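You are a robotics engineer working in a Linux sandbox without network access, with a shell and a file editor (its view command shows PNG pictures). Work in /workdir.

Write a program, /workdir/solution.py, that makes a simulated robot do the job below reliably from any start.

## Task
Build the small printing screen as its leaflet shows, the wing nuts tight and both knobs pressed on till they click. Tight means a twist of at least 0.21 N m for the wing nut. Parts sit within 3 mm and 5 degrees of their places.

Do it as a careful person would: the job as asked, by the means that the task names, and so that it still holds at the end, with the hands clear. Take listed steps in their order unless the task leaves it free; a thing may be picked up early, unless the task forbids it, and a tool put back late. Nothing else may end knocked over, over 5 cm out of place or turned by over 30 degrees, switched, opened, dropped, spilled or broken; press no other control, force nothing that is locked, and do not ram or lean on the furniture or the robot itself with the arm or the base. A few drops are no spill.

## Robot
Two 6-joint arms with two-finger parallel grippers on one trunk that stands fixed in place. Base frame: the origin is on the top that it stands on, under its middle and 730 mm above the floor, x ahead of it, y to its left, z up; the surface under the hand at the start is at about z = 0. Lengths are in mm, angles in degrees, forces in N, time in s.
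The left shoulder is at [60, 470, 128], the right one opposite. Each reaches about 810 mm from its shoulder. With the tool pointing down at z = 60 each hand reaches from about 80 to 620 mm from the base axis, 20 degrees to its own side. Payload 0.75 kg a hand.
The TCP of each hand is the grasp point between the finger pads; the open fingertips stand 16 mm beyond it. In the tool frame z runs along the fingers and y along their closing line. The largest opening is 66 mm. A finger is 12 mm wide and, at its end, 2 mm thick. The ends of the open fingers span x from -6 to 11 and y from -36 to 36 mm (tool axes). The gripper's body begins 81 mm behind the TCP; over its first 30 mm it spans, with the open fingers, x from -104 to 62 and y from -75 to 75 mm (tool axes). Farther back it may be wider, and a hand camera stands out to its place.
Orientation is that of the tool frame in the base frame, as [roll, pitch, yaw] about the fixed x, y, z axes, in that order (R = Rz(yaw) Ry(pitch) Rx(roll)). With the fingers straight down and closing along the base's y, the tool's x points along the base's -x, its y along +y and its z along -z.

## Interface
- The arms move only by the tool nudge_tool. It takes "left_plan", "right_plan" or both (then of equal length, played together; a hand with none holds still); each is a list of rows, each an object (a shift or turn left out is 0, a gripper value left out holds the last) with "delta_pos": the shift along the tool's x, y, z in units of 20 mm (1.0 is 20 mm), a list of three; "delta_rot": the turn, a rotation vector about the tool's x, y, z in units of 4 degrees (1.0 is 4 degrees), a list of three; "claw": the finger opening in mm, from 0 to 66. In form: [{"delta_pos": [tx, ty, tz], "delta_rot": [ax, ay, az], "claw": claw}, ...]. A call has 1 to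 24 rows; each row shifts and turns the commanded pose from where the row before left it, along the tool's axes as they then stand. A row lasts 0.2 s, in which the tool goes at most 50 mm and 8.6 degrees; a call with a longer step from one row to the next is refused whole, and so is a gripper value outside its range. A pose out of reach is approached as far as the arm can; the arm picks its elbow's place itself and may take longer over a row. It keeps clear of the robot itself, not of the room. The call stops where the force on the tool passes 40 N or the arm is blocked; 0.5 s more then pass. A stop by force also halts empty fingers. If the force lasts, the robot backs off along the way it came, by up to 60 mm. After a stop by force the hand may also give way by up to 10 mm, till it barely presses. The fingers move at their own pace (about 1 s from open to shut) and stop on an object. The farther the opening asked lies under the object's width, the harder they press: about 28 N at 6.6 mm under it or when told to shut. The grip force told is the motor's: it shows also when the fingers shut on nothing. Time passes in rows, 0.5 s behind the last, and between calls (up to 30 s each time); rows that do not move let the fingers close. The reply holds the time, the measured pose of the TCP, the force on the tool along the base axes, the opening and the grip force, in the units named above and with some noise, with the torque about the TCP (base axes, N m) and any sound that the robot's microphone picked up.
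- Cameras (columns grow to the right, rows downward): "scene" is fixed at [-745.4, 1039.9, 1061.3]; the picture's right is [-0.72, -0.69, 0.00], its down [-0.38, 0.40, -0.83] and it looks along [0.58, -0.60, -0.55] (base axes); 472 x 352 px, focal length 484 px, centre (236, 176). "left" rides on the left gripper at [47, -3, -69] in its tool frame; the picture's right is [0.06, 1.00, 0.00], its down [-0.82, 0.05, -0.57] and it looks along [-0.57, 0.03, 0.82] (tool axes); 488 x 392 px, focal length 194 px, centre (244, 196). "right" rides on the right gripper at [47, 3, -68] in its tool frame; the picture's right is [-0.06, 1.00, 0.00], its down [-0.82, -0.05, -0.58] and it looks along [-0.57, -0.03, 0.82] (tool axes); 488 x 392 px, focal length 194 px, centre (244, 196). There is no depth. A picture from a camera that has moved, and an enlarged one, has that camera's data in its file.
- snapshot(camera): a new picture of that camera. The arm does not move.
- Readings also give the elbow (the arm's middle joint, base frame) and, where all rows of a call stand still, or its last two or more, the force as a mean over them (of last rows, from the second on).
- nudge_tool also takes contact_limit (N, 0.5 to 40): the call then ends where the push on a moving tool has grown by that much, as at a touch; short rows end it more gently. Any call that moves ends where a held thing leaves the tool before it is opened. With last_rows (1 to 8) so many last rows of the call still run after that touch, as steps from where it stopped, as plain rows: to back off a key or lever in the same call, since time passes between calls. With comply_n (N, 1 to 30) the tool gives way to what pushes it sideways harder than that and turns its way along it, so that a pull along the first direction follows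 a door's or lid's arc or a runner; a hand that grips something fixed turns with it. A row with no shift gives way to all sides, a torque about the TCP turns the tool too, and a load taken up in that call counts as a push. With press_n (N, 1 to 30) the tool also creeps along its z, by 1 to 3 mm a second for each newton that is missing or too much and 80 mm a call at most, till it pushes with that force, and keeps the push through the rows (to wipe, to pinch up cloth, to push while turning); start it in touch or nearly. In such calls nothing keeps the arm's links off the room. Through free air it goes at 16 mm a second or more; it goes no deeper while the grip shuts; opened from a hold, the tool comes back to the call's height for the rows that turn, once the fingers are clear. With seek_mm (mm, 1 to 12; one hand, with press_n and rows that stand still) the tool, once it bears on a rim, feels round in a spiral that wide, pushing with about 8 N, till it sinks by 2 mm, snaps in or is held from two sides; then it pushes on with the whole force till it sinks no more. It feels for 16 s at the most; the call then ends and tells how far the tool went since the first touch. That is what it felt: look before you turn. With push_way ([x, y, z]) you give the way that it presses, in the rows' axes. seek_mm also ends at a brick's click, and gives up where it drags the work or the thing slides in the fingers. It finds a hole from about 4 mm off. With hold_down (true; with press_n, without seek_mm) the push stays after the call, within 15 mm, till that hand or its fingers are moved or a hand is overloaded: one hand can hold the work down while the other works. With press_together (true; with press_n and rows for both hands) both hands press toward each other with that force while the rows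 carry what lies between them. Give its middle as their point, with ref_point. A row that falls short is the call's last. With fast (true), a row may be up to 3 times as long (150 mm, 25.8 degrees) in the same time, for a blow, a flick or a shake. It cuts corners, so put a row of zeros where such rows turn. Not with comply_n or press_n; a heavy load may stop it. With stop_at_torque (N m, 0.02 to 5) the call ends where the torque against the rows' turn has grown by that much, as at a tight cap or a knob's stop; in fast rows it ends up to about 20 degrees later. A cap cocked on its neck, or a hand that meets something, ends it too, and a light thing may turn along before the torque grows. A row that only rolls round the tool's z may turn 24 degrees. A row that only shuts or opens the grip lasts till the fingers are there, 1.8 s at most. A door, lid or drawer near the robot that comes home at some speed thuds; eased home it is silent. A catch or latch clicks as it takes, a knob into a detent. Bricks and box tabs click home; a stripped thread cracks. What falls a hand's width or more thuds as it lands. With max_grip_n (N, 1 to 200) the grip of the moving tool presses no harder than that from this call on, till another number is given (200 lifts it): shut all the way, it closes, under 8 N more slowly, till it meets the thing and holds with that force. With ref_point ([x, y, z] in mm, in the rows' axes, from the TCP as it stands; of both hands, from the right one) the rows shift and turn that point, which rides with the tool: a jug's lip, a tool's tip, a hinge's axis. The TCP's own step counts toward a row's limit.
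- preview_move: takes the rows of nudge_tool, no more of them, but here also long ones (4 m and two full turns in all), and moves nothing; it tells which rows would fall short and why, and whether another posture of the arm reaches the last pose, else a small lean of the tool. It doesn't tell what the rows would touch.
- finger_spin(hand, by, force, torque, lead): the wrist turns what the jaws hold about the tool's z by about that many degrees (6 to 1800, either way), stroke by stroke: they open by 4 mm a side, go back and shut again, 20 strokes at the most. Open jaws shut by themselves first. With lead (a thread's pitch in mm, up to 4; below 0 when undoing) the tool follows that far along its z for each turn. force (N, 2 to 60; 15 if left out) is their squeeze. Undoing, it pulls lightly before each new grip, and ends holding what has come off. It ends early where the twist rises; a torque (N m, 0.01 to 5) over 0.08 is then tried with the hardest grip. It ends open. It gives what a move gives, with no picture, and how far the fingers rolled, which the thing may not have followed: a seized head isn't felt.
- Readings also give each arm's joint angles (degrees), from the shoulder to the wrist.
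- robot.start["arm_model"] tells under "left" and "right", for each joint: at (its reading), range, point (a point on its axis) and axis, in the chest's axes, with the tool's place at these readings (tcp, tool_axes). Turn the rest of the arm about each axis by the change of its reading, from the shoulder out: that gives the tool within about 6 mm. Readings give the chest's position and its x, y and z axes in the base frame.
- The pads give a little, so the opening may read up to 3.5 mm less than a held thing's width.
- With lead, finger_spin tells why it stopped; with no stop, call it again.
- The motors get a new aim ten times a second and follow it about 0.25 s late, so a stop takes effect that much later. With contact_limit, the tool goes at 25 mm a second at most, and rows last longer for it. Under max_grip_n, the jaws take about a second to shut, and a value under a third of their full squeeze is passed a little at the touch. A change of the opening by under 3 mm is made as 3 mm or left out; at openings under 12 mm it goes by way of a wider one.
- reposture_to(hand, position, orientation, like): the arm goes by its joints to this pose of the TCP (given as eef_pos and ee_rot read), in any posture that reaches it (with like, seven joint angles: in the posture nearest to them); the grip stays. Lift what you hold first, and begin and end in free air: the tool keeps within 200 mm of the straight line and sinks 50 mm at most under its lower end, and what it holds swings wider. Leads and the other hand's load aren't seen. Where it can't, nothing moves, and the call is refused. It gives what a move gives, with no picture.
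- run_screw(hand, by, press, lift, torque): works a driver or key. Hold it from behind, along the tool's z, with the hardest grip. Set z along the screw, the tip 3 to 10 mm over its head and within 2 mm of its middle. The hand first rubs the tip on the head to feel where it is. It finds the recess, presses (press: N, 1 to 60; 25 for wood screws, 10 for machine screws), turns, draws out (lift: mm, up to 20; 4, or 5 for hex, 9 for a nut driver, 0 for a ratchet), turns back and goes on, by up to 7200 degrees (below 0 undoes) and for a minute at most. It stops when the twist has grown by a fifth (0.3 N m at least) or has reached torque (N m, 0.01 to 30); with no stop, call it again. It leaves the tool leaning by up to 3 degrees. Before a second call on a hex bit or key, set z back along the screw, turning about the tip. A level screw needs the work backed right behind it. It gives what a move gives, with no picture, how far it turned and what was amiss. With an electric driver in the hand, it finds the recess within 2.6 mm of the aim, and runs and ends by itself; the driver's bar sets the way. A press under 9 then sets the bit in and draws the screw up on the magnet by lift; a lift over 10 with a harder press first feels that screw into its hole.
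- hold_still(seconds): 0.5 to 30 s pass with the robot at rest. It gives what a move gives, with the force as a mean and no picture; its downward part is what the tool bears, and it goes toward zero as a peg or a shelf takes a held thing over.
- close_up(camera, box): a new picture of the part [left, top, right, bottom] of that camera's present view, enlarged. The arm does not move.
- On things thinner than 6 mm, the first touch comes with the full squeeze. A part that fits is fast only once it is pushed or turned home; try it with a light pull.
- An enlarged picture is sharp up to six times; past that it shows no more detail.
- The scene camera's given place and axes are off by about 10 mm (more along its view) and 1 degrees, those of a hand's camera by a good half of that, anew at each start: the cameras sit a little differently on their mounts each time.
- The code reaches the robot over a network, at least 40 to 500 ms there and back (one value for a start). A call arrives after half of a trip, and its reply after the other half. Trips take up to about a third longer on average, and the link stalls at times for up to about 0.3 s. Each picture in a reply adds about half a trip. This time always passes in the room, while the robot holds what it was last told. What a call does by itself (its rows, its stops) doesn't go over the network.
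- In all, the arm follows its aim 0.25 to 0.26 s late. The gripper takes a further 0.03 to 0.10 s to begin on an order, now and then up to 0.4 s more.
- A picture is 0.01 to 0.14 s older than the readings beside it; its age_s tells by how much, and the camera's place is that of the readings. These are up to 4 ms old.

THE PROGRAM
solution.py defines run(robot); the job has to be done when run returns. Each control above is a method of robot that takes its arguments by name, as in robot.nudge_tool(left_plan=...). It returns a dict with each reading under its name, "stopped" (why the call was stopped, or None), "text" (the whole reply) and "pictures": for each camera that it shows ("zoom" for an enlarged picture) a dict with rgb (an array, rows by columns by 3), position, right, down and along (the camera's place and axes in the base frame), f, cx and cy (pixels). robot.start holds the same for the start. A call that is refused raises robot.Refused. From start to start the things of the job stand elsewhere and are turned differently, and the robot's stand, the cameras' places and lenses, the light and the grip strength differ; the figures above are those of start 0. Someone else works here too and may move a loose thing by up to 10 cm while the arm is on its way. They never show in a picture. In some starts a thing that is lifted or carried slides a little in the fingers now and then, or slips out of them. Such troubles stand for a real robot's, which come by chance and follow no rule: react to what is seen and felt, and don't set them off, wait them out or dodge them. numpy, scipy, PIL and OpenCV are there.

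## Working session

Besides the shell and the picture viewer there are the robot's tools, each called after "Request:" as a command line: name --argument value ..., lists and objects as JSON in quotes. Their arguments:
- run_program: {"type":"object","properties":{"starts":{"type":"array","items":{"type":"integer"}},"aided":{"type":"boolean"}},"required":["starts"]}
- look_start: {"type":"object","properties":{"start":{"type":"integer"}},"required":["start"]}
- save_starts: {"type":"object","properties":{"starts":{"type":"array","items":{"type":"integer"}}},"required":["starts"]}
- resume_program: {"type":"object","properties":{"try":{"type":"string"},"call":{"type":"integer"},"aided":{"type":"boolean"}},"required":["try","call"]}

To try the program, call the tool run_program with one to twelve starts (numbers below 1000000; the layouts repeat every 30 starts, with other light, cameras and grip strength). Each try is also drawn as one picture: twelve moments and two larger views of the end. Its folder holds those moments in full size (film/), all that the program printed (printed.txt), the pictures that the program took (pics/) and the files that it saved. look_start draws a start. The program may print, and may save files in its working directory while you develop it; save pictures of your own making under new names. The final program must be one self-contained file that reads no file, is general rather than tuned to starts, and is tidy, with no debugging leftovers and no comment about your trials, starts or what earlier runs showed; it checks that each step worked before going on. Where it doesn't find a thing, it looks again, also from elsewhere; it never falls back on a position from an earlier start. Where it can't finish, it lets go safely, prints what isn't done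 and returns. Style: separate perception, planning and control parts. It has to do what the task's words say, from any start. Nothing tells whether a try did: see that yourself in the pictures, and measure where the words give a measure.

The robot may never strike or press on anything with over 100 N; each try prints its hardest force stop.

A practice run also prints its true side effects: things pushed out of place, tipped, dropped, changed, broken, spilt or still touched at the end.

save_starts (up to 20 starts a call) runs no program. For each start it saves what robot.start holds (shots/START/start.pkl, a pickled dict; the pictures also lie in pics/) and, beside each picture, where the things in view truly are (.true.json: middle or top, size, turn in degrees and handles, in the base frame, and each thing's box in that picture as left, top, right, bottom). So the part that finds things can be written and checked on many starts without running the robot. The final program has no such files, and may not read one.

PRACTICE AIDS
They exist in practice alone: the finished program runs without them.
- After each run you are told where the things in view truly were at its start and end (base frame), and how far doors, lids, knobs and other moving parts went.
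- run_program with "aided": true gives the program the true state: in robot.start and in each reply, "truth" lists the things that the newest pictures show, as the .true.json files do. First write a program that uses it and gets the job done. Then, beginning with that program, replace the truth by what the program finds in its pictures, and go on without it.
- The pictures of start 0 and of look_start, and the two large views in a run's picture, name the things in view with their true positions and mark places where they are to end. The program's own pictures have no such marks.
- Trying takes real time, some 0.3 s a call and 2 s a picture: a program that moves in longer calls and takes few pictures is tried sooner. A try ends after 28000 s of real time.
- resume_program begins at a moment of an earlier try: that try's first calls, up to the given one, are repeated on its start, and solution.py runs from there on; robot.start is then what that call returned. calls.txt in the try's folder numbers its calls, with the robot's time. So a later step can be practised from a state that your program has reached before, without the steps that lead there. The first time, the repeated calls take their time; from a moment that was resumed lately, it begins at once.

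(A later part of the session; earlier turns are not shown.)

```bash
cd /workdir && cat src/e_map.py; cat dev/rp.py; python3 dev/ks.py 052_start2 930 950 inspect; cp pics/m.png pics/m1.png; python3 dev/ks.py 052_start10 1265 1296 inspect; python3 -c "
import cv2,numpy as np
a,b=cv2.imread('pics/m1.png'),cv2.imread('pics/m.png'); w=1100
cv2.imwrite('pics/m.png',np.vstack([cv2.resize(x,(w,x.shape[0]*w//x.shape[1])) for x in (a,b)]))"
```

```text
# ======================================================================================
# Perception: the table seen from above
# ======================================================================================

CELL = 2.0
GREY = np.array([0.13, 0.13])
STRIP = np.interp(np.abs(np.arange(-22, 23, CELL)), (0, 9, 14, 17, 22), (1, 1, 0, -0.5, -0.3))
GRID = np.stack(np.meshgrid(np.arange(-40, 760, CELL), np.arange(-900, 760, CELL), indexing="ij"), -1)


def cells_of(X):
    """Row and column of the map's cells under these points."""
    cells = np.round((np.asarray(X)[..., :2] - GRID[0, 0]) / CELL).astype(int)
    return tuple(np.moveaxis(np.clip(cells, 0, np.array(GRID.shape[:2]) - 1), -1, 0))


def cells_within(T, outline):
    corners = np.round(16 * (apply(T, flat(outline, 0))[:, :2] - GRID[0, 0]) / CELL).astype(np.int32)
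    return cv2.fillConvexPoly(np.zeros(GRID.shape[:2], np.uint8), corners[:, ::-1].copy(), 1, shift=4) > 0


def cells_under(T, half_x, half_y):
    return cells_within(T, rectangle(half_x, half_y))


def distances(mask):
    """How far (mm) each cell is from the mask."""
    return CELL * np.minimum(cv2.distanceTransform((~mask).astype(np.uint8), cv2.DIST_L2, 5), 1e3)


def grown(mask, margin):
    return distances(mask) <= margin


def opened(mask, width):
    """The parts of a mask that are at least this wide."""
    return grown(distances(~mask) > width / 2, width / 2)


def filled(mask):
    outlines, _ = cv2.findContours(mask.astype(np.uint8), cv2.RETR_EXTERNAL, cv2.CHAIN_APPROX_NONE)
    return cv2.drawContours(np.zeros(mask.shape, np.uint8), outlines, -1, 1, -1) > 0


def tints(picture):
    """Redness, blueness and brightness (all as logarithms) of each pixel; NaN where a finger is."""
    light = np.log(cv2.GaussianBlur(picture.rgb.astype(np.float32), (0, 0), 0.7) + 4)
    tint = np.dstack([light[..., 0] - light[..., 1], light[..., 2] - light[..., 1], light[..., 1]])
    coarse = np.ones(picture.size[::-1] // 4)
    rays = np.c_[(4 * pixels_of(coarse) - picture.centre) / picture.f, np.ones(coarse.size)]
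    hidden = picture.hidden(apply(picture.camera, 150 * rays)).reshape(coarse.shape).astype(np.uint8)
    tint[cv2.resize(cv2.dilate(hidden, np.ones((3, 3))), tuple(picture.size)) > 0] = np.nan
    return tint


def table_tint(pictures):
    """The table's redness and blueness: the commonest in these pictures."""
    values = np.concatenate([tints(picture)[::3, ::3, :2].reshape(-1, 2) for picture in pictures])
    middle = np.nanmedian(values, axis=0)
    for _ in range(4):
        middle = values[np.linalg.norm(values - middle, axis=1) < 0.06].mean(0)
    return middle


def is_wood(red, blue):
    return (red - blue > 0.13) & (red > 0.06) & (red + blue > -0.2)


class TableMap:
    """Tints, less the table's own, just above the table, the frame and the print, as most of the pictures show them."""

    def __init__(self, pictures, frame, printed):
        X = np.dstack([GRID, np.select([frame, printed], [FRAME_TOP + 3, PANEL_TOP], 7.0)])
        sides, layers = {picture.side for picture in pictures}, []
        usual = {side: table_tint([picture for picture in pictures if picture.side == side]) for side in sides}
        for picture in pictures:
            tint = tints(picture)
            tint[..., :2] -= usual[picture.side]
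            bare = np.linalg.norm(tint[..., :2], axis=2) < 0.07
            tint[..., 2] -= np.median(tint[..., 2][bare]) if bare.any() else np.nanmedian(tint[..., 2])
            uv = picture.project(X).astype(np.float32) - 0.5
            layer = cv2.remap(tint, uv[..., 0], uv[..., 1], cv2.INTER_LINEAR, borderValue=(np.nan,) * 3)
            sight = unit(picture.camera[:3, 3] - X)
            behind = np.any([frame[cells_of(X + sight * rise / sight[..., 2:])] for rise in (7, 15)], axis=0)
            layer[(sight[..., 2] < 0.5) | behind & ~frame] = np.nan
            layers.append(layer)
        layers = np.array(layers)
        wooden = is_wood(layers[..., 0], layers[..., 1]).sum(0)
        layers.sort(axis=0)
        count = np.isfinite(layers).sum(0, keepdims=True)
        middle = sum(np.take_along_axis(layers, np.maximum(k, 0), 0)[0] for k in ((count - 1) // 2, count // 2)) / 2
        self.seen = count[0, ..., 0] > 0
        self.red, self.blue, self.light = np.moveaxis(np.nan_to_num(middle), 2, 0)
        self.wood = is_wood(self.red, self.blue)
        self.solid_wood = wooden > 0.82 * count[0, ..., 0]
        self.bare = self.seen & (np.hypot(self.red, self.blue) < 0.1)

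    def board(self, known):
        """The cells of the washers' rest: wood outside the known cells that is much wider than a bar."""
        wood = self.wood & ~known
        wide = filled(opened(wood, 6))
        count, labels = cv2.connectedComponents(opened(wide, 84).astype(np.uint8))
        shares = [wood[labels == k].mean() for k in range(1, count)]
        if max(shares, default=0) < 0.5:
            return np.zeros_like(wood)
        return grown(labels == 1 + np.argmax(shares), 24) & wide

    def strips(self, known):
        """Pose and length of each straight wooden strip outside the known cells."""
        found, wood = [], self.solid_wood & ~known
        for _ in range(8):
            labels, stats = cv2.connectedComponentsWithStats(opened(wood, 12).astype(np.uint8))[1:3]
            if len(stats) < 2 or stats[1:, -1].max() * CELL ** 2 < 1800:
                break
            X = GRID[labels == 1 + stats[1:, -1].argmax()]
            angles = np.radians(np.arange(0, 180, 1.5))
            across = X @ [-np.sin(angles), np.cos(angles)]
            lines = [(np.convolve(np.bincount(((a - a.min()) / CELL).astype(int), minlength=25), STRIP, "same"), a)
                     for a in across.T]
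            k = int(np.argmax([votes.max() for votes, _ in lines]))
            votes, a = lines[k]
            T = flat_pose(*X[np.abs(a - a.min() - CELL * (votes.argmax() + 0.5)) < 16].mean(0), np.degrees(angles[k]))
            steps = np.arange(-270, 271, CELL)
            axis = sum((self.wood & ~known)[cells_of(apply(T, np.c_[steps, 0 * steps + y, steps]))] for y in (-6, 0, 6))
            ends = np.r_[steps[0], steps[np.convolve(axis, np.ones(3), "same") < 3], steps[-1]]
            low, high = ends[ends <= 0].max(), ends[ends >= 0].min()
            found.append((T @ shift(x=(low + high) / 2), high - low - 2 * CELL))
            wood = wood & ~cells_under(found[-1][0], (high - low) / 2 + 6, 21)
        return found

    def spots(self, known, patches, leaves):
        """Strength, place and brightness of the grey or black spots, the clearest first.

        They are looked for outside the known cells, and on some patches that each have one colour of their own
        but for the printed leaves.
        """
        def above_surroundings(values, scale):
            coded = np.clip(128 + values * scale, 0, 255).astype(np.uint8)
            return values - (cv2.medianBlur(coded, 35) - 128.0) / scale
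        light = above_surroundings(self.light, 80)
        grey = np.minimum(above_surroundings(self.blue, 400), self.blue + 0.12 * cv2.blur(self.wood * 1.0, (25, 25)))
        mark = np.clip(grey / 0.08 - 0.25, 0, 1) * (self.red > -0.1)
        mark = np.minimum(mark + np.clip(-light / 0.2 - 1.7, 0, 1) * ~grown(self.wood, 10), 1) * (self.seen & ~known)
        for patch in filter(np.any, (patch & self.seen for patch in patches)):
            tint = np.c_[self.red[patch], self.blue[patch]]
            usual = np.median(tint, axis=0)
            mark[patch] = np.clip(3 * (tint - usual) @ (GREY - usual) / norm(GREY - usual) ** 2 - 0.6, 0, 1)
        near_leaves = grown(leaves, 2)
        mark[near_leaves] = np.clip(2.6 - np.hypot(self.red - GREY[0], self.blue - GREY[1]) / 0.05, 0, 1)[near_leaves]
        strength = cv2.GaussianBlur(mark, (0, 0), 4) - cv2.GaussianBlur(mark, (0, 0), 12)
        peaks = (strength == cv2.dilate(strength, np.ones((13, 13)))) & (strength > 0.08)
        shade = cv2.GaussianBlur(mark * light, (0, 0), 4) / (cv2.GaussianBlur(mark, (0, 0), 4) + 1e-6)
        return sorted(zip(strength[peaks], GRID[peaks], shade[peaks]), key=lambda spot: -spot[0])
from dv import *
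import sol, functools, os
exec(open('/workdir/dev/wrap.py').read().split('def checkpoint')[0]+'''
def restored(data): return _build(_pk.loads(_zl.decompress(data)))''',sol.__dict__)
def folder(run): return sorted(glob.glob(f'/workdir/runs/{run}*'))[0]
@functools.lru_cache(None)
def calls(run):
    L=pickle.load(open(folder(run)+'/calls.pkl','rb')); out={}; n=None
    refused=[int(l.split()[0]) for l in open(folder(run)+'/replies.txt') if 'REFUSED' in l[:40]]
    first=[l.split() for l in open(folder(run)+'/replies.txt') if l[0].isdigit()][0]
    n=int(first[0])-1-[k for k,c in enumerate(L) if c[0] not in('snapshot','close_up','preview_move')][0]
    for c in L:
        n+=1
        while n in refused: n+=1
        out[n]=c
    return out
def job_at(run,n):
    cks=sorted(glob.glob(folder(run)+'/ck_*.bin')); ok=[c for c in cks if int(c.split('ck_')[1][:4])<=n]
    return sol.restored(open((ok or cks[:1])[-1],'rb').read())
def pic(run,n,job=None):
    job=job or job_at(run,n); C=calls(run); name,kw,_=C[n]; side=kw['camera']; arm=job.hands[side].arm
    k=max(m for m in C if m<n and side+'_finger_gap' in C[m][2]); arm.take(C[k][2])
    fs=sorted((f for f in glob.glob(folder(run)+'/pics/*.png') if not os.path.basename(f).startswith('000_')),key=lambda f:int(os.path.basename(f).split('_')[0]))
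    ns=[m for m in C if C[m][0] in('snapshot','close_up')]; f=fs[ns.index(n)-len(ns)]
    return arm.picture_of(load(f))
def kept(run,n,name): return pickle.load(open(folder(run)+f'/k_{n:04d}_{name}.pkl','rb'))
def kept_list(run,name): return sorted(int(f.split('/k_')[1][:4]) for f in glob.glob(folder(run)+f'/k_*_{name}.pkl'))
3
5
```

View /workdir/pics/m.png

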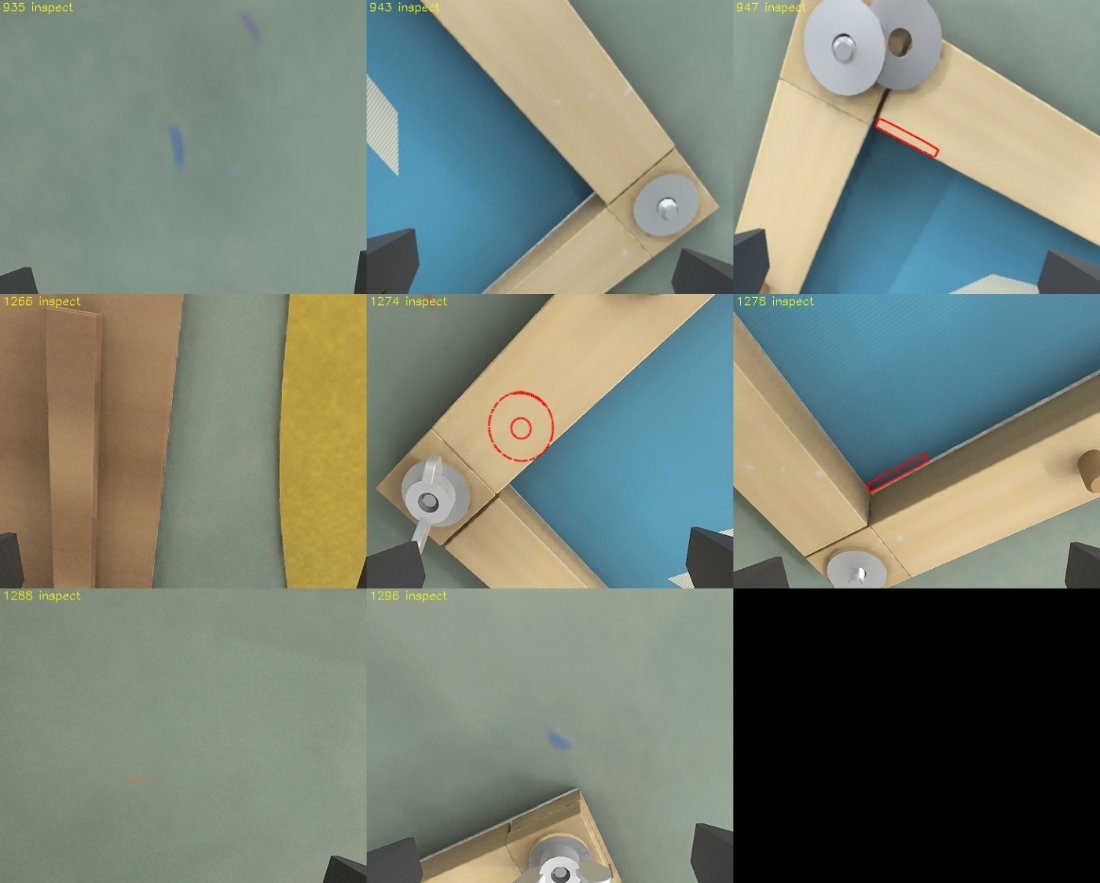

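```bash
cd /workdir && f(){ echo "== $1"; dev/n.sh 052_start$1 $2 $3 170 | grep -v -E "settled|strip|panel again|spots|fits|helper" | cut -c1-140; }; f 3 965 976 | tail -5; f 5 578 623; f 5 870 894 | tail -7; f 8 864 874; grep -E "^87[2-4] " runs/052_start8/replies.txt | cut -c1-330; f 8 1253 1270; f 25 1248 1300 | tail -12; f 7 1354 1365
```

```text
== 3
968 twist 13.0 0.0 [0.0, 0.07, 0.17, 0.27, 0.22, 0.25, 0.26, 0.26, 0.33, 0.38, 0.4]
968 turned 34.34 13.0 0.4 [-0.2, 1.4, 4.5]
976 panel 0.38 211 [6 -9.5 0.3 -0.3 -0.5 0.8]
976 SETBACK the panel is not where it was
== 5
578 inspect right wing nut [409.3 -269.1 9] wing nut [0.1 -0.3 0.4] 0.8
578 transfer right wing nut [409.4 -269.4 9.4] tilt 0.8 -> 1 [414.1 -84.4 25.4] 0.48 cost 7.89 leans 180.0 178.85
583 check wing nut 0.9 310 [0.1 -0.2 0.2 0.8 0.3 -0.1]
588 at grip [-1.4 0.7 -0.8 -0.1 0.1 -0.2]
589 gripped 31.8 27.6 [-1.3 1 0.2 0 -0 -0.1]
597 panel 0.84 124 [-1.3 0.3 0.4 -0.5 0.1 0.1]
597 hold 0.88 452 [0.2 0.1 0.1 0.7 0.3 -0]
597 pins 1 0.73 191 [-0.1 -0 0 0 0 -0]
610 offset [0 0 0] landed [-0.1 -0.2 -0]
613 hold 0.91 287 [1.6 0 0.3 -0.2 4.6 -0.1]
613 lifted [0 2.5 13.3] washer 0.68 [1.7 3 15.6] -3.2
615 hold 0.91 288 [0.1 -0 -0.1 0.1 0 0.1]
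615 lifted [0.6 3 22.4] washer 0.69 [2.4 3.9 26.1] -3.9
623 panel 0.82 123 [-1.9 1 0.2 -0.5 0.2 -0]
623 hold 0.9 457 [-0.1 0 0.3 0.1 0.1 0.1]
623 pins 1 0.68 185 [-0.1 -0.1 0 0 0 -0]
623 SETBACK a wing nut sits askew in the fingers
== 5
886 twist 12.6 -0.03 [0.0, 0.08, 0.2, 0.19, 0.22, 0.28, 0.28, 0.32, 0.35, 0.37, 0.41, 0.38]
886 turned 37.36 12.6 0.38 [-3.8, -4.3, 0.2]
894 panel 0.59 134 [-5.2 -3.7 -1.9 0.9 0.4 -1.5]
894 check wing nut 0.5 295 [3.1 -1.9 4.6 -0.4 0.1 -0.1]
894 sits False [3.1 -1.9 4.6 0.7 -1.8 150.2]
894 SETBACK a wing nut is not down on its washer
== 8
864 panel 0.73 130 [3.8 4.1 0.6 -0.1 0.3 2.2]
864 check wing nut 0.85 292 [-0.3 0.1 0.4 -0.4 0.9 15.6]
864 sits True [-0.3 0.1 0.4 -0.5 0.6 -12.8]
864 transfer right wing nut [252.7 -428 6.5] tilt 91.95 -> None [372.4 -288.6 2.1] 18.0 cost 27.47 leans 148.0 138.05
870 check wing nut 0.77 302 [0.5 1.4 0.6 -1.2 0.4 0.5]
874 SETBACK the hand fell short of a pose
872 nudge r t=1101.2 n=5  p=[254.0, -431.4, 37.2] F=[0.6, -1.7, 3.0] M=[0.07, 0.1, 0.15] gap=43.5 0.0 
874 nudge r t=1102.3 n=4  p=[255.9, -432.5, 30.9] F=[0.3, 0.1, 2.9] M=[0.1, 0.11, 0.11] gap=43.5 0.0 ["right hand out of reach, approached as far as the arm can: row 2 (row 2: the arm would meet the robot's body; short by 4.0 mm and 0.0 degrees)"]
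== 8
1253 transfer left wing nut [249.9 -8.7 11.8] tilt 0.48 -> 1 [184.4 99.2 25.6] 0.21 cost 5.22 leans 180.0 179.47
1257 check wing nut 0.88 309 [-0.8 0.8 -0.3 0.3 0.4 -0.2]
1263 at grip [1 -1.2 0.8 -0.3 -0.1 0]
1264 gripped 31.6 32.7 [1.1 -1 0.7 -0.3 -0.2 -0]
1270 panel 0.73 163 [-2.4 0.8 1.1 -0.8 0.2 -0.3]
1270 hold 0.57 457 [0.7 -0.5 -2.1 -1.2 -10.6 -1]
1270 pins 1 0.84 152 [0.3 -0.9 0 0 0 -0]
1270 SETBACK a wing nut sits askew in the fingers
1258 at grip [0.2 -0.9 0.6 -0 -0 -0.3]
1259 gripped 9.9 24.6 [-0 -1.2 0.5 -0.1 -0 -0.3]
1265 hold 0.67 168 [-2.3 3.5 1.7 5.2 27.1 -7.3]
1268 put 1 [0.7 1.2 -0.5 0 0.1 0.3] tilt 89.83
1275 inspect right wing nut [369.2 -271.1 7]
1279 inspect right knob [380 -452 15] knob [-3.2 4.3 0] 0.29
1283 inspect right knob [408 -620 15] knob [-1.9 8.6 0.3] 0.28
1287 inspect right wing nut [570 -720 9]
1293 inspect right wing nut [210 -198 11]
1297 inspect right wing nut [258 -204 11]
1300 inspect right wing nut [250 -224 11]
1300 SETBACK no wing nut is in sight and within reach
== 7
1354 transfer right wing nut [366.2 -268.3 4.8] tilt 91.13 -> None [391 -289 1.1] 9.0 cost 24.31 leans 140.0 137.86
1358 check wing nut 0.81 291 [-0.6 -0.3 2.5 -0.7 -0.6 0]
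1364 at grip [1.1 1.6 0.7 0.5 -0.8 -0.3]
1365 gripped 0.0 25.2 [0.7 1.2 -3.4 0.3 -0.9 -0.3]
1365 SETBACK the fingers did not close on a wing nut
```

```bash
cd /workdir && cp -r src /tmp/src_bak8 && cat > /tmp/e1.py <<'E'
import sys; sys.path.insert(0,'/workdir/dev'); from ed import *
# washers on edge, colour check
sub('b_parts.py',"[rot_x(25), rot_x(50)], 45)","[rot_x(tilt) for tilt in (25, 50, 72, 90)], 60)")
sub('e_stock.py','''def small_part_at(''','''def looks_grey(picture, part, blockers):
    """Whether enough of a small part is in sight, and is as colourless as metal or black plastic."""
    model = part.kind.model
    solids = [model.a[model.owner == k] for k, _ in model.solids]
    X = apply(part.pose, np.vstack([0.6 * points + 0.4 * points.mean(0) for points in solids]))
    shown = picture.shows(X) & ~picture.hidden(X, blockers)
    red, _, blue = np.log(picture.colours(picture.project(X)[None])[0]).T
    return shown.mean() > 0.3 and (np.abs(red - blue)[shown] < 0.65).mean() > 0.55


def small_part_at(''')
sub('e_stock.py',"fit = located(picture, kind.model, starts, 14, tilt, blockers)\n            fits.append((fit.quality + favour + 0.05 * (kind is likely), fit.quality, Part(kind, fit.pose)))",
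"fit = located(picture, kind.model, starts, 18, tilt, blockers)\n            part = Part(kind, fit.pose)\n            quality = fit.quality * looks_grey(picture, part, blockers)\n            fits.append((quality + favour + 0.05 * (kind is likely), quality, part))")
# grips
sub('g_grips.py','''        return (4 if self.rough else self.width - 7) < gap < self.width + 2.5''','''        if self.only_to_shift:
            return 4 < gap < self.opening - 4
        return self.width - 7 < gap < self.width + 2.5''')
sub('g_grips.py','''def round_grips(T, point, low, width, yaws, touch=False):
    return [Grip(inverse(pinch(point, yaw, lean, low)) @ T, width, lean_cost(lean), touch=touch)
            for yaw, lean in itertools.product(yaws, LEANS)]
''','''def knob_grips(T, floor):
    """By its head. Its tilt shows only where the camera sees its foot, which it doesn't from straight above."""
    head, grips = apply(T, (0, 0, 23)), []
    yaws = ALL_ROUND if abs(T[2, 2]) > 0.8 else heading(T[:3, 2]) + np.array([0, 180])
    for yaw, lean in itertools.product(yaws, LEANS):
        tool = pinch(head, yaw, lean, max(head[2] - 9, floor + 2))
        grips.append(Grip(inverse(tool) @ T, 28, 0.6 * abs(lean), lean < -15))
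    return grips


def washer_grips(T, floor, rest):
    """By its rim: across the rail that it lies on, or, where it is tilted, at the ends of its level diameter."""
    middle, both_ways = apply(T, WASHER.middle), np.array([0, 180])
    if tilt_of(T) > 14:
        yaws, low, touch = heading(T[:3, 2]) + both_ways, max(middle[2] - 5, floor), False
    elif floor == RAIL_TOP and T[2, 3] > RAIL_TOP - 4:
        yaws, low, touch = yaw_of(rest) + both_ways, T[2, 3] - 1.4, False
    else:
        yaws, low, touch = ALL_ROUND, T[2, 3] - 0.5, True
    return [Grip(inverse(pinch(middle, yaw, lean, low)) @ T, 22, lean_cost(lean), touch=touch)
            for yaw, lean in itertools.product(yaws, LEANS)]
''')
s=open('/workdir/src/g_grips.py').read()
a=s.index('def grips_of('); b=s.index('def strain(')
s=s[:a]+'''def grips_of(part, floor, rest=None):
    """All the square ways to take a part as it rests now."""
    if part.kind is WASHER:
        return washer_grips(part.pose, floor, rest)
    return {NUT: nut_grips, KNOB: knob_grips}.get(part.kind, bar_grips)(part.pose, floor)


'''+s[b:]
s=s.replace("LEANS = (0, 12, -12, 22, -22, 32, -32, 40)\n","LEANS = (0, 12, -12, 22, -22, 32, -32, 40)\nALL_ROUND = range(0, 360, 30)\n")
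open('/workdir/src/g_grips.py','w').write(s)
# planner
sub('g_plan.py',"self.failed_poses, self.used_spots, self.spin_cache = [], [], {}","self.failed_poses, self.failed_seats, self.used_spots, self.spin_cache = [], [], [], {}")
sub('g_plan.py',"            cost = grip_cost + self.seat_effort(side, kind, grip, goal, blocks)\n","            cost = grip_cost + self.seat_effort(side, kind, grip, goal, blocks) + 12 * self.failed_seats.count((side, kind, seat))\n")
sub('g_plan.py',"""            repeats = sum(kind is part.kind and norm(spot - used) < 25 for kind, used in self.used_spots)
""","""            repeats = sum(norm(spot - used) < 25 for used in self.used_spots)
""")
sub('g_plan.py',"pose_cost + 2 * max(repeats - 2, 0) ** 2","pose_cost + 3 * max(repeats - 1, 0) ** 2")
sub('g_plan.py','''        grips, blocks = self.mounting_grips(side, kind, scene.panel, scene.open_seats(kind)), scene.blocks([part])
''','''        seats = scene.open_seats(kind)
        grips, blocks = self.mounting_grips(side, kind, scene.panel, seats), scene.blocks([part])
        failures = min(self.failed_seats.count((side, kind, seat)) for seat in seats)
''')
sub('g_plan.py',"            return min(itertools.islice((cost for cost in costs if cost < np.inf), 4), default=np.inf)","            return 12 * failures + min(itertools.islice((cost for cost in costs if cost < np.inf), 4), default=np.inf)")
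sub('g_plan.py','''        for same_arm, (side, part, grips) in itertools.product((True, False), upright):
            onward = None if best else self.onward_to_seat(side if same_arm else other(side), part)
            if onward:
                spots = self.handy_spots(side, part) if same_arm else self.shared_spots(side)
                best = self.to_spot(side, part, grips, spots, False, onward)
''','''        worth = (best.cost if best else np.inf) - DETOUR_COST * (1 + len(self.used_spots))
        for same_arm, (side, part, grips) in itertools.product((True, False), upright):
            onward = self.onward_to_seat(side if same_arm else other(side), part) if grips[0][0] + 4 < worth else None
            spots = self.handy_spots(side, part) if same_arm else self.shared_spots(side)
            detour = onward and self.to_spot(side, part, grips, spots, False, onward)
            if detour and detour.cost < worth:
                return detour
''')
sub('g_plan.py',"STATIONS = list(","DETOUR_COST = 12\nSTATIONS = list(")
sub('g_plan.py','''        """The next move that brings a loose part of this kind nearer to an open seat, or None."""''','''        """The next move that brings a loose part of this kind nearer to an open seat, or None.

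        A part is set down on its way where it must be turned over, or where another grip or arm does much better.
        """''')
# skills
sub('i_skills.py',"kind.drop + (1 if kind is NUT else 5.5))","kind.drop + (1 if kind is NUT else 5.5), 5 * (kind is KNOB))")
# job
sub('j_job.py',"self.surveys, self.trying, self.last_seat = 0, None, None","self.surveys, self.under_way, self.suspects = 0, None, []")
method('j_job.py','inspect','''    def inspect(self, part):
        """Looks closely at a roughly known part, and forgets it if it isn't there; tells whether it was."""
        scene = self.scene
        p = np.r_[part.middle[:2], scene.floor_under(part.middle, [part]) + 5]
        views = {side: viewing_pose(self.room, side, p, p[2] + 75) for side in SHOULDER}
        side = min(views, key=lambda side: views[side][0] + 8 * self.hands[side].parked)
        scene.parts = [known for known in scene.parts if known is not part]
        found = views[side][0] < np.inf and self.hand(side).inspect(part, views[side][1])
        twins = (known for known in scene.parts if known.seen_closely and known.kind is part.kind)
        if found and all(norm(part.middle - twin.middle) > 8 for twin in twins):
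            scene.parts.append(part)
            scene.adopt_seated()
        return part in scene.parts

    def check_suspects(self):
        """Looks at a place where something went wrong, till no more parts turn up there; tells whether it looked."""
        for kind, T in self.suspects:
            if all(norm((part.middle - T[:3, 3])[:2]) > 22 for part in self.scene.loose()):
                if not self.inspect(Part(kind, T, seen=False)):
                    self.suspects = [suspect for suspect in self.suspects if norm(suspect[1] - T) > 5]
                return True
        return False
''')
method('j_job.py','carry_out','''    def carry_out(self, transfer):
        hand, part, kind = self.hand(transfer.side), transfer.part, transfer.part.kind
        note('transfer', transfer.side, kind.name, part.middle, 'tilt', tilt_of(part.pose), '->', transfer.seat, transfer.goal[:3, 3], tilt_of(transfer.goal), 'cost', transfer.cost, 'leans', tilt_of(transfer.grip.tool_for(part.pose)), tilt_of(transfer.grip.tool_for(transfer.goal)))
        seat, origin, lifted = inverse(self.scene.panel) @ transfer.goal, part.pose, False
        try:
            hand.take(part, transfer.grip)
            lifted = True
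            if transfer.seat is None:
                hand.put(transfer.goal, look=not transfer.grip.rough)
            else:
                hand.mount(transfer.seat, seat)
        except (Missed, Blocked):
            self.learn_from_failure(transfer, origin, lifted)
            raise
        if transfer.seat is None:
            self.planner.used_spots.append(apply(transfer.goal, kind.middle)[:2])
            part.pose = shift(*(part.middle - apply(transfer.goal, kind.middle))[:2]) @ transfer.at_rest
            part.seen_closely = kind in BARS
        else:
            self.planner.used_spots.clear()

    def learn_from_failure(self, transfer, origin, lifted):
        """Makes that grip and seat less favoured, and marks the place where a small part may have been left."""
        part, planner = transfer.part, self.planner
        planner.failed_poses.append(transfer.grip.tool_for(origin))
        planner.failed_seats += [(transfer.side, part.kind, transfer.seat)] * lifted
        if part.kind in SMALL_PARTS:
            part.seen_closely = part.seat is not None
            self.suspects.append((part.kind, levelled(transfer.goal if lifted else origin)))
''')
sub('j_job.py',"self.surveys, self.under_way, self.suspects = 0, None, []","self.surveys, self.suspects = 0, []")
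sub('j_job.py','''        unknown = [part for part in scene.loose() if not part.seen_closely]
''','''        if self.check_suspects():
            return
        unknown = [part for part in scene.loose() if not part.seen_closely]
''')
s=open('/workdir/src/j_job.py').read()
a=s.index('    def recover('); b=s.index('    def do_stage(')
s=s[:a]+s[b:]
s=s.replace("                    self.recover(kind)\n","                    self.come_free()\n                    self.survey()\n")
s=s.replace("""                self.planner.failed_poses += [] if self.trying is None else [self.trying]
                setbacks, upset, self.trying = setbacks + 1, True, None
""","""                setbacks, upset = setbacks + 1, True
""")
open('/workdir/src/j_job.py','w').write(s)
E
python3 /tmp/e1.py && echo 'MOST_SETBACKS=6' > dev/few.py && python3 dev/build.py lib && grep -n "trying\|last_seat\|round_grips" src/*.py; cat dev/ed.py; cat > dev/t22.py <<'E'
from rp import *
# replay inspections
for run in sys.argv[1:]:
    L=[l for l in open(folder(run)+'/replies.txt') if l.startswith('# inspect')]
    for n,l in zip(kept_list(run,'inspect'),L):
        w=l.replace('[',' [ ').replace(']',' ] ').split(); i=w.index('['); p=np.array(list(map(float,w[i+1:i+4]))); likely=[k for k in sol.SMALL_PARTS if k.name==' '.join(w[3:i])][0]
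        was=' '.join(w[i+5:])
        job=job_at(run,n); P=pic(run,n,job); sc=job.scene
        sc.parts=[q for q in sc.parts if q.seat is not None or np.linalg.norm((q.middle-p)[:2])>3]
        f=sol.small_part_at(P,p,sc.floors_near(p),likely,sc.blockers([],-1.0))
        now=f'{f.kind.name} {(f.middle-p).round(1)} {sol.tilt_of(f.pose):.0f}' if f else ''
        same=(not f and not was) or (f and was.startswith(f.kind.name) and abs(float(w[-1])-sol.tilt_of(f.pose))<8)
        if not same: print(run,n,p,'was',was,'| now',now,flush=True)
    print(run,len(L))
E
cd dev && (python3 t22.py 052_start2 052_start8 & python3 t22.py 052_start10 052_start4 052_start25; wait)
```

```text
import re,sys
def sub(path,old,new,count=1):
    p='/workdir/src/'+path; s=open(p).read()
    assert s.count(old)>=1,(path,old[:60]); assert count==0 or s.count(old)==count,(path,old[:60],s.count(old))
    open(p,'w').write(s.replace(old,new))
def method(path,name,new):
    """replace a def (with decorator) by new text ('' deletes)"""
    p='/workdir/src/'+path; s=open(p).read()
    m=list(re.finditer(r'^( *)(@\w+.*\n *)?def '+name+r'\(',s,re.M)); assert len(m)==1,(name,len(m)); m=m[0]
    ind=len(m.group(1)); e=re.compile(r'\n\n+(?= {0,%d}[^ \n])'%ind).search(s,m.end())
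    end=e.start()+1 if e else len(s)
    if new: s=s[:m.start()]+new.strip('\n')+'\n'+s[end:]
    else: s=s[:m.start()]+s[e.end():] if e and (ind==0 or s[e.end()]==' ') else s[:m.start()].rstrip('\n')+'\n'+s[end:]
    open(p,'w').write(s)
052_start2 740 [180.1 126.3  23.2] was  | now washer [21.  -2.8  0.7] 0
052_start2 782 [ 244. -386.   15.] was knob [ 2.3 4.9 -1.4 ] 0.33 | now 
052_start10 485 [ 166. -588.    9.] was wing nut [ -3.4 -1.2 -0.5 ] 91.58 | now 
052_start2 786 [ 356. -278.   15.] was knob [ -3.1 0.7 -2. ] 0.39 | now 
052_start10 493 [ 156. -264.    9.] was wing nut [ -0.5 4. -1.5 ] 89.52 | now 
052_start10 523 [ 389.3 -269.     9. ] was wing nut [ 3. 2.3 0.9 ] 0.17 | now wing nut [ 2.7  2.2 -7.9] 180
052_start10 1250 [ 498. -502.   15.] was knob [ -5.8 2.3 -0.8 ] 0.15 | now 
052_start2 947 [208. 106.  17.] was washer [ -2.3 6.3 -6.7 ] 78.34 | now 
052_start10 1274 [ 368. -158.   11.] was washer [ 1.3 -11.1 -7.8 ] 0.02 | now 
052_start10 1278 [384.  36.  11.] was washer [ 9.2 -1. -0.7 ] 63.3 | now 
052_start10 1296 [ 212. -192.    9.] was  | now washer [11.5 13.   2.5] 71
052_start2 17
052_start8 977 [ 370.7 -290.     9. ] was wing nut [ 4.4 2.9 0.8 ] 0.08 | now wing nut [ 4.2  2.8 -8.2] 179
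052_start10 1383 [ 162. -588.    9.] was wing nut [ -4.6 -1.3 -2.8 ] 89.44 | now 
052_start8 1226 [ 369.7 -291.     9. ] was wing nut [ 2.8 1.6 0.7 ] 0.14 | now wing nut [ 2.6  1.6 -8.4] 180
052_start10 1409 [ 352.6 -289.     7. ] was wing nut [ 3.6 -3.1 0.2 ] 89.16 | now 
052_start8 1551 [ 390.6 -289.7    9. ] was wing nut [ 3. 1.8 0.9 ] 0.28 | now 
052_start8 1741 [ 450. -556.   15.] was knob [ -3.1 4.4 -1.8 ] 0.42 | now 
052_start8 17
052_start10 23
052_start4 1063 [ 389. -290.    9.] was wing nut [ 8.3 3.6 2. ] 1.09 | now wing nut [ 7.8  3.8 -7. ] 177
052_start4 1090 [228.1  27.9   9. ] was wing nut [ -1.9 -0.7 -0.5 ] 0.65 | now wing nut [-1.7  0.9 -9.9] 169
052_start4 1665 [ 462. -486.   15.] was knob [ -4.6 4.5 -0.6 ] 0.39 | now 
052_start4 2085 [378.3 106.5  37. ] was  | now washer [  0.3 -13.7  -2.4] 99
052_start4 2265 [377.8 106.3  37. ] was  | now washer [ -5.1 -12.5  -3.7] 101
052_start4 2371 [378.3 107.   37. ] was  | now washer [ -0.8 -14.4  -4.4] 100
052_start4 24
052_start25 870 [ 369.1 -290.1    9. ] was wing nut [ 3.9 1.5 1.1 ] 0.21 | now wing nut [ 3.8  1.5 -7.8] 179
052_start25 1280 [ 380. -452.   15.] was knob [ -3.2 4.3 0. ] 0.29 | now 
052_start25 1284 [ 408. -620.   15.] was knob [ -1.9 8.6 0.3 ] 0.28 | now 
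052_start25 1702 [ 408. -622.   15.] was knob [ -2. 10.7 0.4 ] 0.28 | now 
052_start25 23
```

```bash
cd /workdir/dev && sed -i 's/job=job_at(run,n);/job=job_at(run,n-1);/' t22.py && python3 - <<'E'
s=open('t22.py').read()
s=s.replace("        if not same: print(","""        if not same:
            img=P.rgb[...,::-1].copy()
            if f:
                X=sol.edge_samples(P,f.kind.model,f.pose,(),150)[0]
                for u in P.project(sol.apply(f.pose,X)): cv2.circle(img,tuple(int(v) for v in u),1,(0,0,255),-1)
            cv2.putText(img,f'{run} {n}',(3,14),0,.5,(0,255,255)); cv2.imwrite(f'/tmp/d_{run}_{n}.png',img)
        if not same: print(""")
open('t22.py','w').write(s)
E
cat > mo.py <<'E'
import sys,glob,cv2,numpy as np
ims=[cv2.resize(cv2.imread(f),(366,294)) for f in sorted(glob.glob(sys.argv[1]))][:16]; cols=min(len(ims),4)
S=np.zeros((294*((len(ims)+cols-1)//cols),366*cols,3),np.uint8)
for k,i in enumerate(ims): S[k//cols*294:k//cols*294+294,k%cols*366:k%cols*366+366]=i
cv2.imwrite('/workdir/pics/m.png',S)
E
rm -f /tmp/d_*; (python3 t22.py 052_start2 052_start8 & python3 t22.py 052_start10 052_start4 052_start25; wait); python3 mo.py '/tmp/d_*'
```

```text
052_start2 740 [180.1 126.3  23.2] was  | now washer [21.  -2.8  0.7] 0
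052_start2 947 [208. 106.  17.] was washer [ -2.3 6.3 -6.7 ] 78.34 | now 
052_start10 1274 [ 368. -158.   11.] was washer [ 1.3 -11.1 -7.8 ] 0.02 | now 
052_start10 1278 [384.  36.  11.] was washer [ 9.2 -1. -0.7 ] 63.3 | now 
052_start10 1296 [ 212. -192.    9.] was  | now washer [11.5 13.   2.5] 71
052_start2 17
052_start8 17
052_start10 23
052_start4 1090 [228.1  27.9   9. ] was wing nut [ -1.9 -0.7 -0.5 ] 0.65 | now wing nut [-1.7  0.9 -9.9] 169
052_start4 2085 [378.3 106.5  37. ] was  | now washer [  0.3 -13.7  -2.4] 99
052_start4 2265 [377.8 106.3  37. ] was  | now washer [ -5.1 -12.5  -3.7] 101
052_start4 2371 [378.3 107.   37. ] was  | now washer [ -0.8 -14.4  -4.4] 100
052_start4 24
052_start25 23
```

View /workdir/pics/m.png

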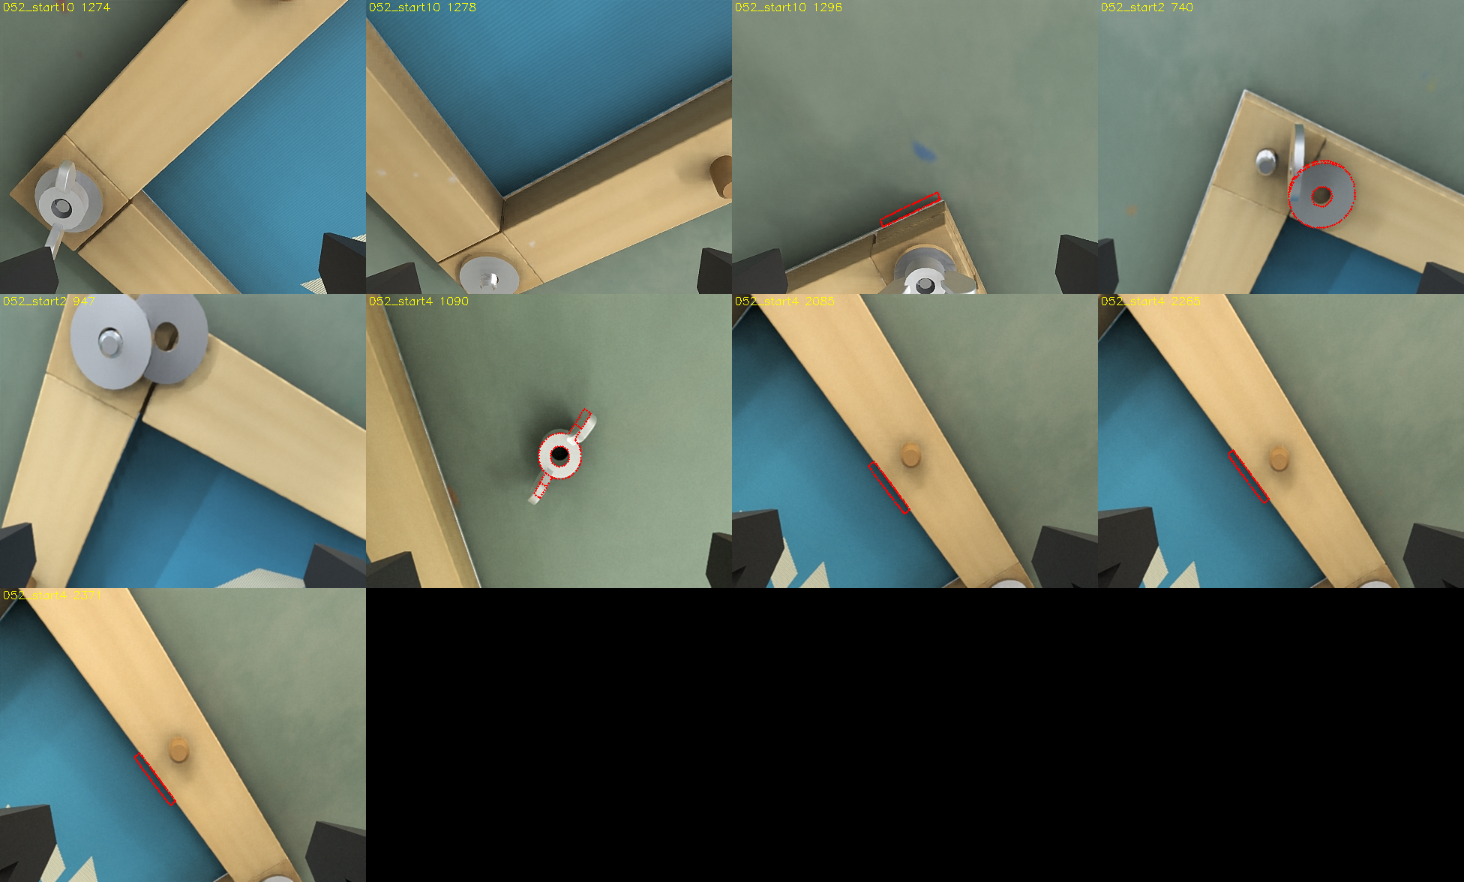

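```bash
cd /workdir/dev && cat > /tmp/t.py <<'E'
import sys; sys.path.insert(0,'/workdir/dev')
from rp import *
lg=sol.looks_grey
def dbg(picture,part,blockers):
    model=part.kind.model
    solids=[model.a[model.owner==k] for k,_ in model.solids]
    X=sol.apply(part.pose,np.vstack([0.6*p+0.4*p.mean(0) for p in solids]))
    shown=picture.shows(X)&~picture.hidden(X,blockers)
    r,g,b=np.log(picture.colours(picture.project(X)[None])[0]).T
    print('  ',part.kind.name,round(sol.tilt_of(part.pose)),round(shown.mean(),2),np.percentile((r-b)[shown],[10,30,50,70,90]).round(2) if shown.any() else '',np.percentile(g[shown],[10,50,90]).round(2) if shown.any() else '')
    return True
sol.looks_grey=dbg; sol.note=lambda *a: print(*a)
for run,n,p,k in (('052_start4',1090,(228.1,27.9,9),sol.NUT),('052_start4',2085,(378.3,106.5,37),sol.WASHER),('052_start10',1296,(212,-192,9),sol.WASHER),('052_start2',740,(180.1,126.3,23.2),sol.WASHER)):
    job=job_at(run,n-1); P=pic(run,n,job); sc=job.scene; p=np.array(p)
    sc.parts=[q for q in sc.parts if q.seat is not None or np.linalg.norm((q.middle-p)[:2])>3]
    bl=sc.blockers([],-1.0)
    f=sol.small_part_at(P,p,sc.floors_near(p),k,bl)
    if n==740:
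        f=sol.small_part_at(P,p,sc.floors_near(p),k,bl+[(f.kind.model,f.pose,-1)]); print(f and (f.middle,sol.tilt_of(f.pose)))
E
python3 /tmp/t.py
```

```text
   wing nut 4 1.0 [0.06 0.08 0.08 0.09 0.12] [-1.71 -0.36 -0.29]
   wing nut 169 1.0 [0.06 0.07 0.08 0.09 0.11] [-1.58 -0.36 -0.3 ]
   washer 0 1.0 [0.04 0.07 0.08 0.09 0.1 ] [-0.5  -0.32 -0.26]
   washer 33 1.0 [0.04 0.07 0.08 0.09 0.12] [-1.73 -0.4  -0.21]
   knob 0 1.0 [0.09 0.14 0.16 0.18 0.2 ] [-2.82 -2.03 -0.36]
   knob 77 1.0 [0.08 0.11 0.13 0.15 0.18] [-3.03 -1.78 -0.36]
fits wing nut 0.65 wing nut 0.75 washer 0.28 washer 0.29 knob 0.18 knob 0.17
   washer 0 1.0 [1.21 1.23 1.26 1.28 1.84] [-1.36 -1.22 -1.09]
   washer 99 1.0 [-1.47 -1.43 -0.5  -0.33  0.1 ] [-2.92 -2.79 -2.69]
   wing nut 0 0.97 [1.15 1.2  1.23 1.24 1.26] [-1.28 -0.86 -0.77]
   wing nut 88 0.88 [1.19 1.22 1.23 1.25 1.3 ] [-1.47 -1.14 -0.85]
   knob 0 0.9 [1.17 1.2  1.22 1.24 1.28] [-1.5  -0.94 -0.84]
   knob 70 0.98 [1.17 1.19 1.21 1.23 1.27] [-1.3  -0.85 -0.82]
fits washer 0.12 washer 0.67 wing nut 0.17 wing nut 0.20 knob 0.21 knob 0.21
   washer 0 1.0 [0.02 0.03 0.04 0.05 0.07] [-2.24 -1.71 -1.6 ]
   washer 71 1.0 [0.06 0.07 0.08 0.09 0.11] [-3.11 -2.94 -2.71]
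   wing nut 0 1.0 [-0.69  0.03  0.05  0.07  0.09] [-1.89 -1.64 -1.49]
   wing nut 81 0.92 [0.03 0.05 0.07 0.47 1.04] [-2.56 -2.1  -1.71]
   knob 0 1.0 [0.01 0.02 0.03 0.03 0.05] [-2.12 -1.71 -1.58]
   knob 71 1.0 [0.02 0.04 0.06 0.07 0.09] [-2.47 -1.71 -1.53]
fits washer 0.15 washer 0.62 wing nut 0.20 wing nut 0.25 knob 0.16 knob 0.22
   washer 0 1.0 [-0.17 -0.17 -0.16 -0.16 -0.16] [-1.99 -1.64 -1.5 ]
   washer 4 1.0 [-0.17 -0.17 -0.16 -0.16 -0.16] [-1.99 -1.64 -1.5 ]
fits washer 0.78 washer 0.76
   washer 0 0.57 [-0.17 -0.17 -0.16 -0.16 -0.16] [-1.98 -1.65 -1.5 ]
   washer 4 1.0 [-0.17 -0.17 -0.16 -0.16 -0.16] [-1.99 -1.64 -1.5 ]
fits washer 0.78 washer 0.76
(array([201.07, 123.49,  23.94]), 0.23457029552223665)
```

```bash
cd /workdir/dev && cat > /tmp/e2.py <<'E'
import sys; sys.path.insert(0,'/workdir/dev'); from ed import *
method('e_stock.py','looks_grey','''def is_plausible(picture, part, floors, blockers):
    """Whether a fitted small part is in sight, rests on something, and is colourless as metal or black plastic are.

    A washer on its edge must also be brighter than the shadow along a bar, which has its shape.
    """
    model = part.kind.model
    solids = [model.a[model.owner == k] for k, _ in model.solids]
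    X = apply(part.pose, np.vstack([0.6 * points + 0.4 * points.mean(0) for points in solids]))
    shown = picture.shows(X) & ~picture.hidden(X, blockers)
    if shown.mean() < 0.3 or not any(-6 < model.lowest(part.pose) - floor < 13 for floor in floors):
        return False
    red, green, blue = np.log(picture.colours(picture.project(X[shown])[None])[0]).T
    dark = np.median(green) < np.log(np.median(picture.light[..., 1])) - 0.8
    return (np.abs(red - blue) < 0.65).mean() > 0.55 and not (dark and part.kind is WASHER and tilt_of(part.pose) > 55)
''')
sub('e_stock.py',"looks_grey(picture, part, blockers)","is_plausible(picture, part, floors, blockers)")
sub('e_stock.py','''def small_part_at(picture, p, floors, likely, blockers=()):
    """The small part that a close-up shows near p on one of these floors, or None.
''','''def small_part_at(picture, p, floors, kinds, likely, blockers=()):
    """The small part of one of these kinds that a close-up shows near p on one of these floors, or None.
''')
sub('e_stock.py',"for kind in sorted(SMALL_PARTS, key","for kind in sorted(kinds, key")
sub('i_skills.py',"""        found = small_part_at(picture, p, scene.floors_near(p), part.kind,""","""        missing = [kind for kind in SMALL_PARTS if scene.open_seats(kind)]
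        found = small_part_at(picture, p, scene.floors_near(p), missing, part.kind,""")
sub('j_job.py',"""            transfer = planner.mounting(obstacles[0]) if [part.kind for part in obstacles] == [kind] else None
""","""            alone = [part.kind for part in obstacles] == [kind] and not self.suspects
            transfer = planner.mounting(obstacles[0]) if alone else None
""")
E
python3 /tmp/e2.py; python3 build.py lib; sed -i 's/sc.floors_near(p),likely/sc.floors_near(p),[k for k in sol.SMALL_PARTS if sc.open_seats(k)],likely/' t22.py; cat > /tmp/t.py <<'E'
import sys; sys.path.insert(0,'/workdir/dev')
from rp import *
sol.note=lambda *a: print(*a)
for run,n,p,k in (('052_start4',1090,(228.1,27.9,9),sol.NUT),('052_start4',2085,(378.3,106.5,37),sol.WASHER),('052_start10',1296,(212,-192,9),sol.WASHER),('052_start2',642,(191,131,23.2),sol.WASHER),('052_start2',641,(191,131,23.2),sol.WASHER),('052_start2',538,(191,131,23.2),sol.WASHER)):
    job=job_at(run,n-1); P=pic(run,n,job); sc=job.scene; p=np.array(p)
    sc.parts=[q for q in sc.parts if q.seat is not None or np.linalg.norm((q.middle-p)[:2])>3]
    bl=sc.blockers([],-1.0)
    f=sol.small_part_at(P,p,sc.floors_near(p),[k],k,bl); print(n,f and (f.middle,sol.tilt_of(f.pose)))
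E
python3 /tmp/t.py
```

```text
fits wing nut 0.65 wing nut 0.00
1090 (array([226.34,  27.08,   8.22]), 3.936693092834129)
fits washer 0.00 washer 0.00
2085 None
fits washer 0.15 washer 0.00
1296 None
fits washer 0.00 washer 0.88
642 (array([193.5 , 128.41,  32.6 ]), 89.97193707947459)
fits washer 0.00 washer 0.75
641 (array([176.89, 128.43,  31.76]), 85.33498653145104)
fits washer 0.00 washer 0.93
538 (array([191.33, 131.63,  29.49]), 38.2207404305991)
```

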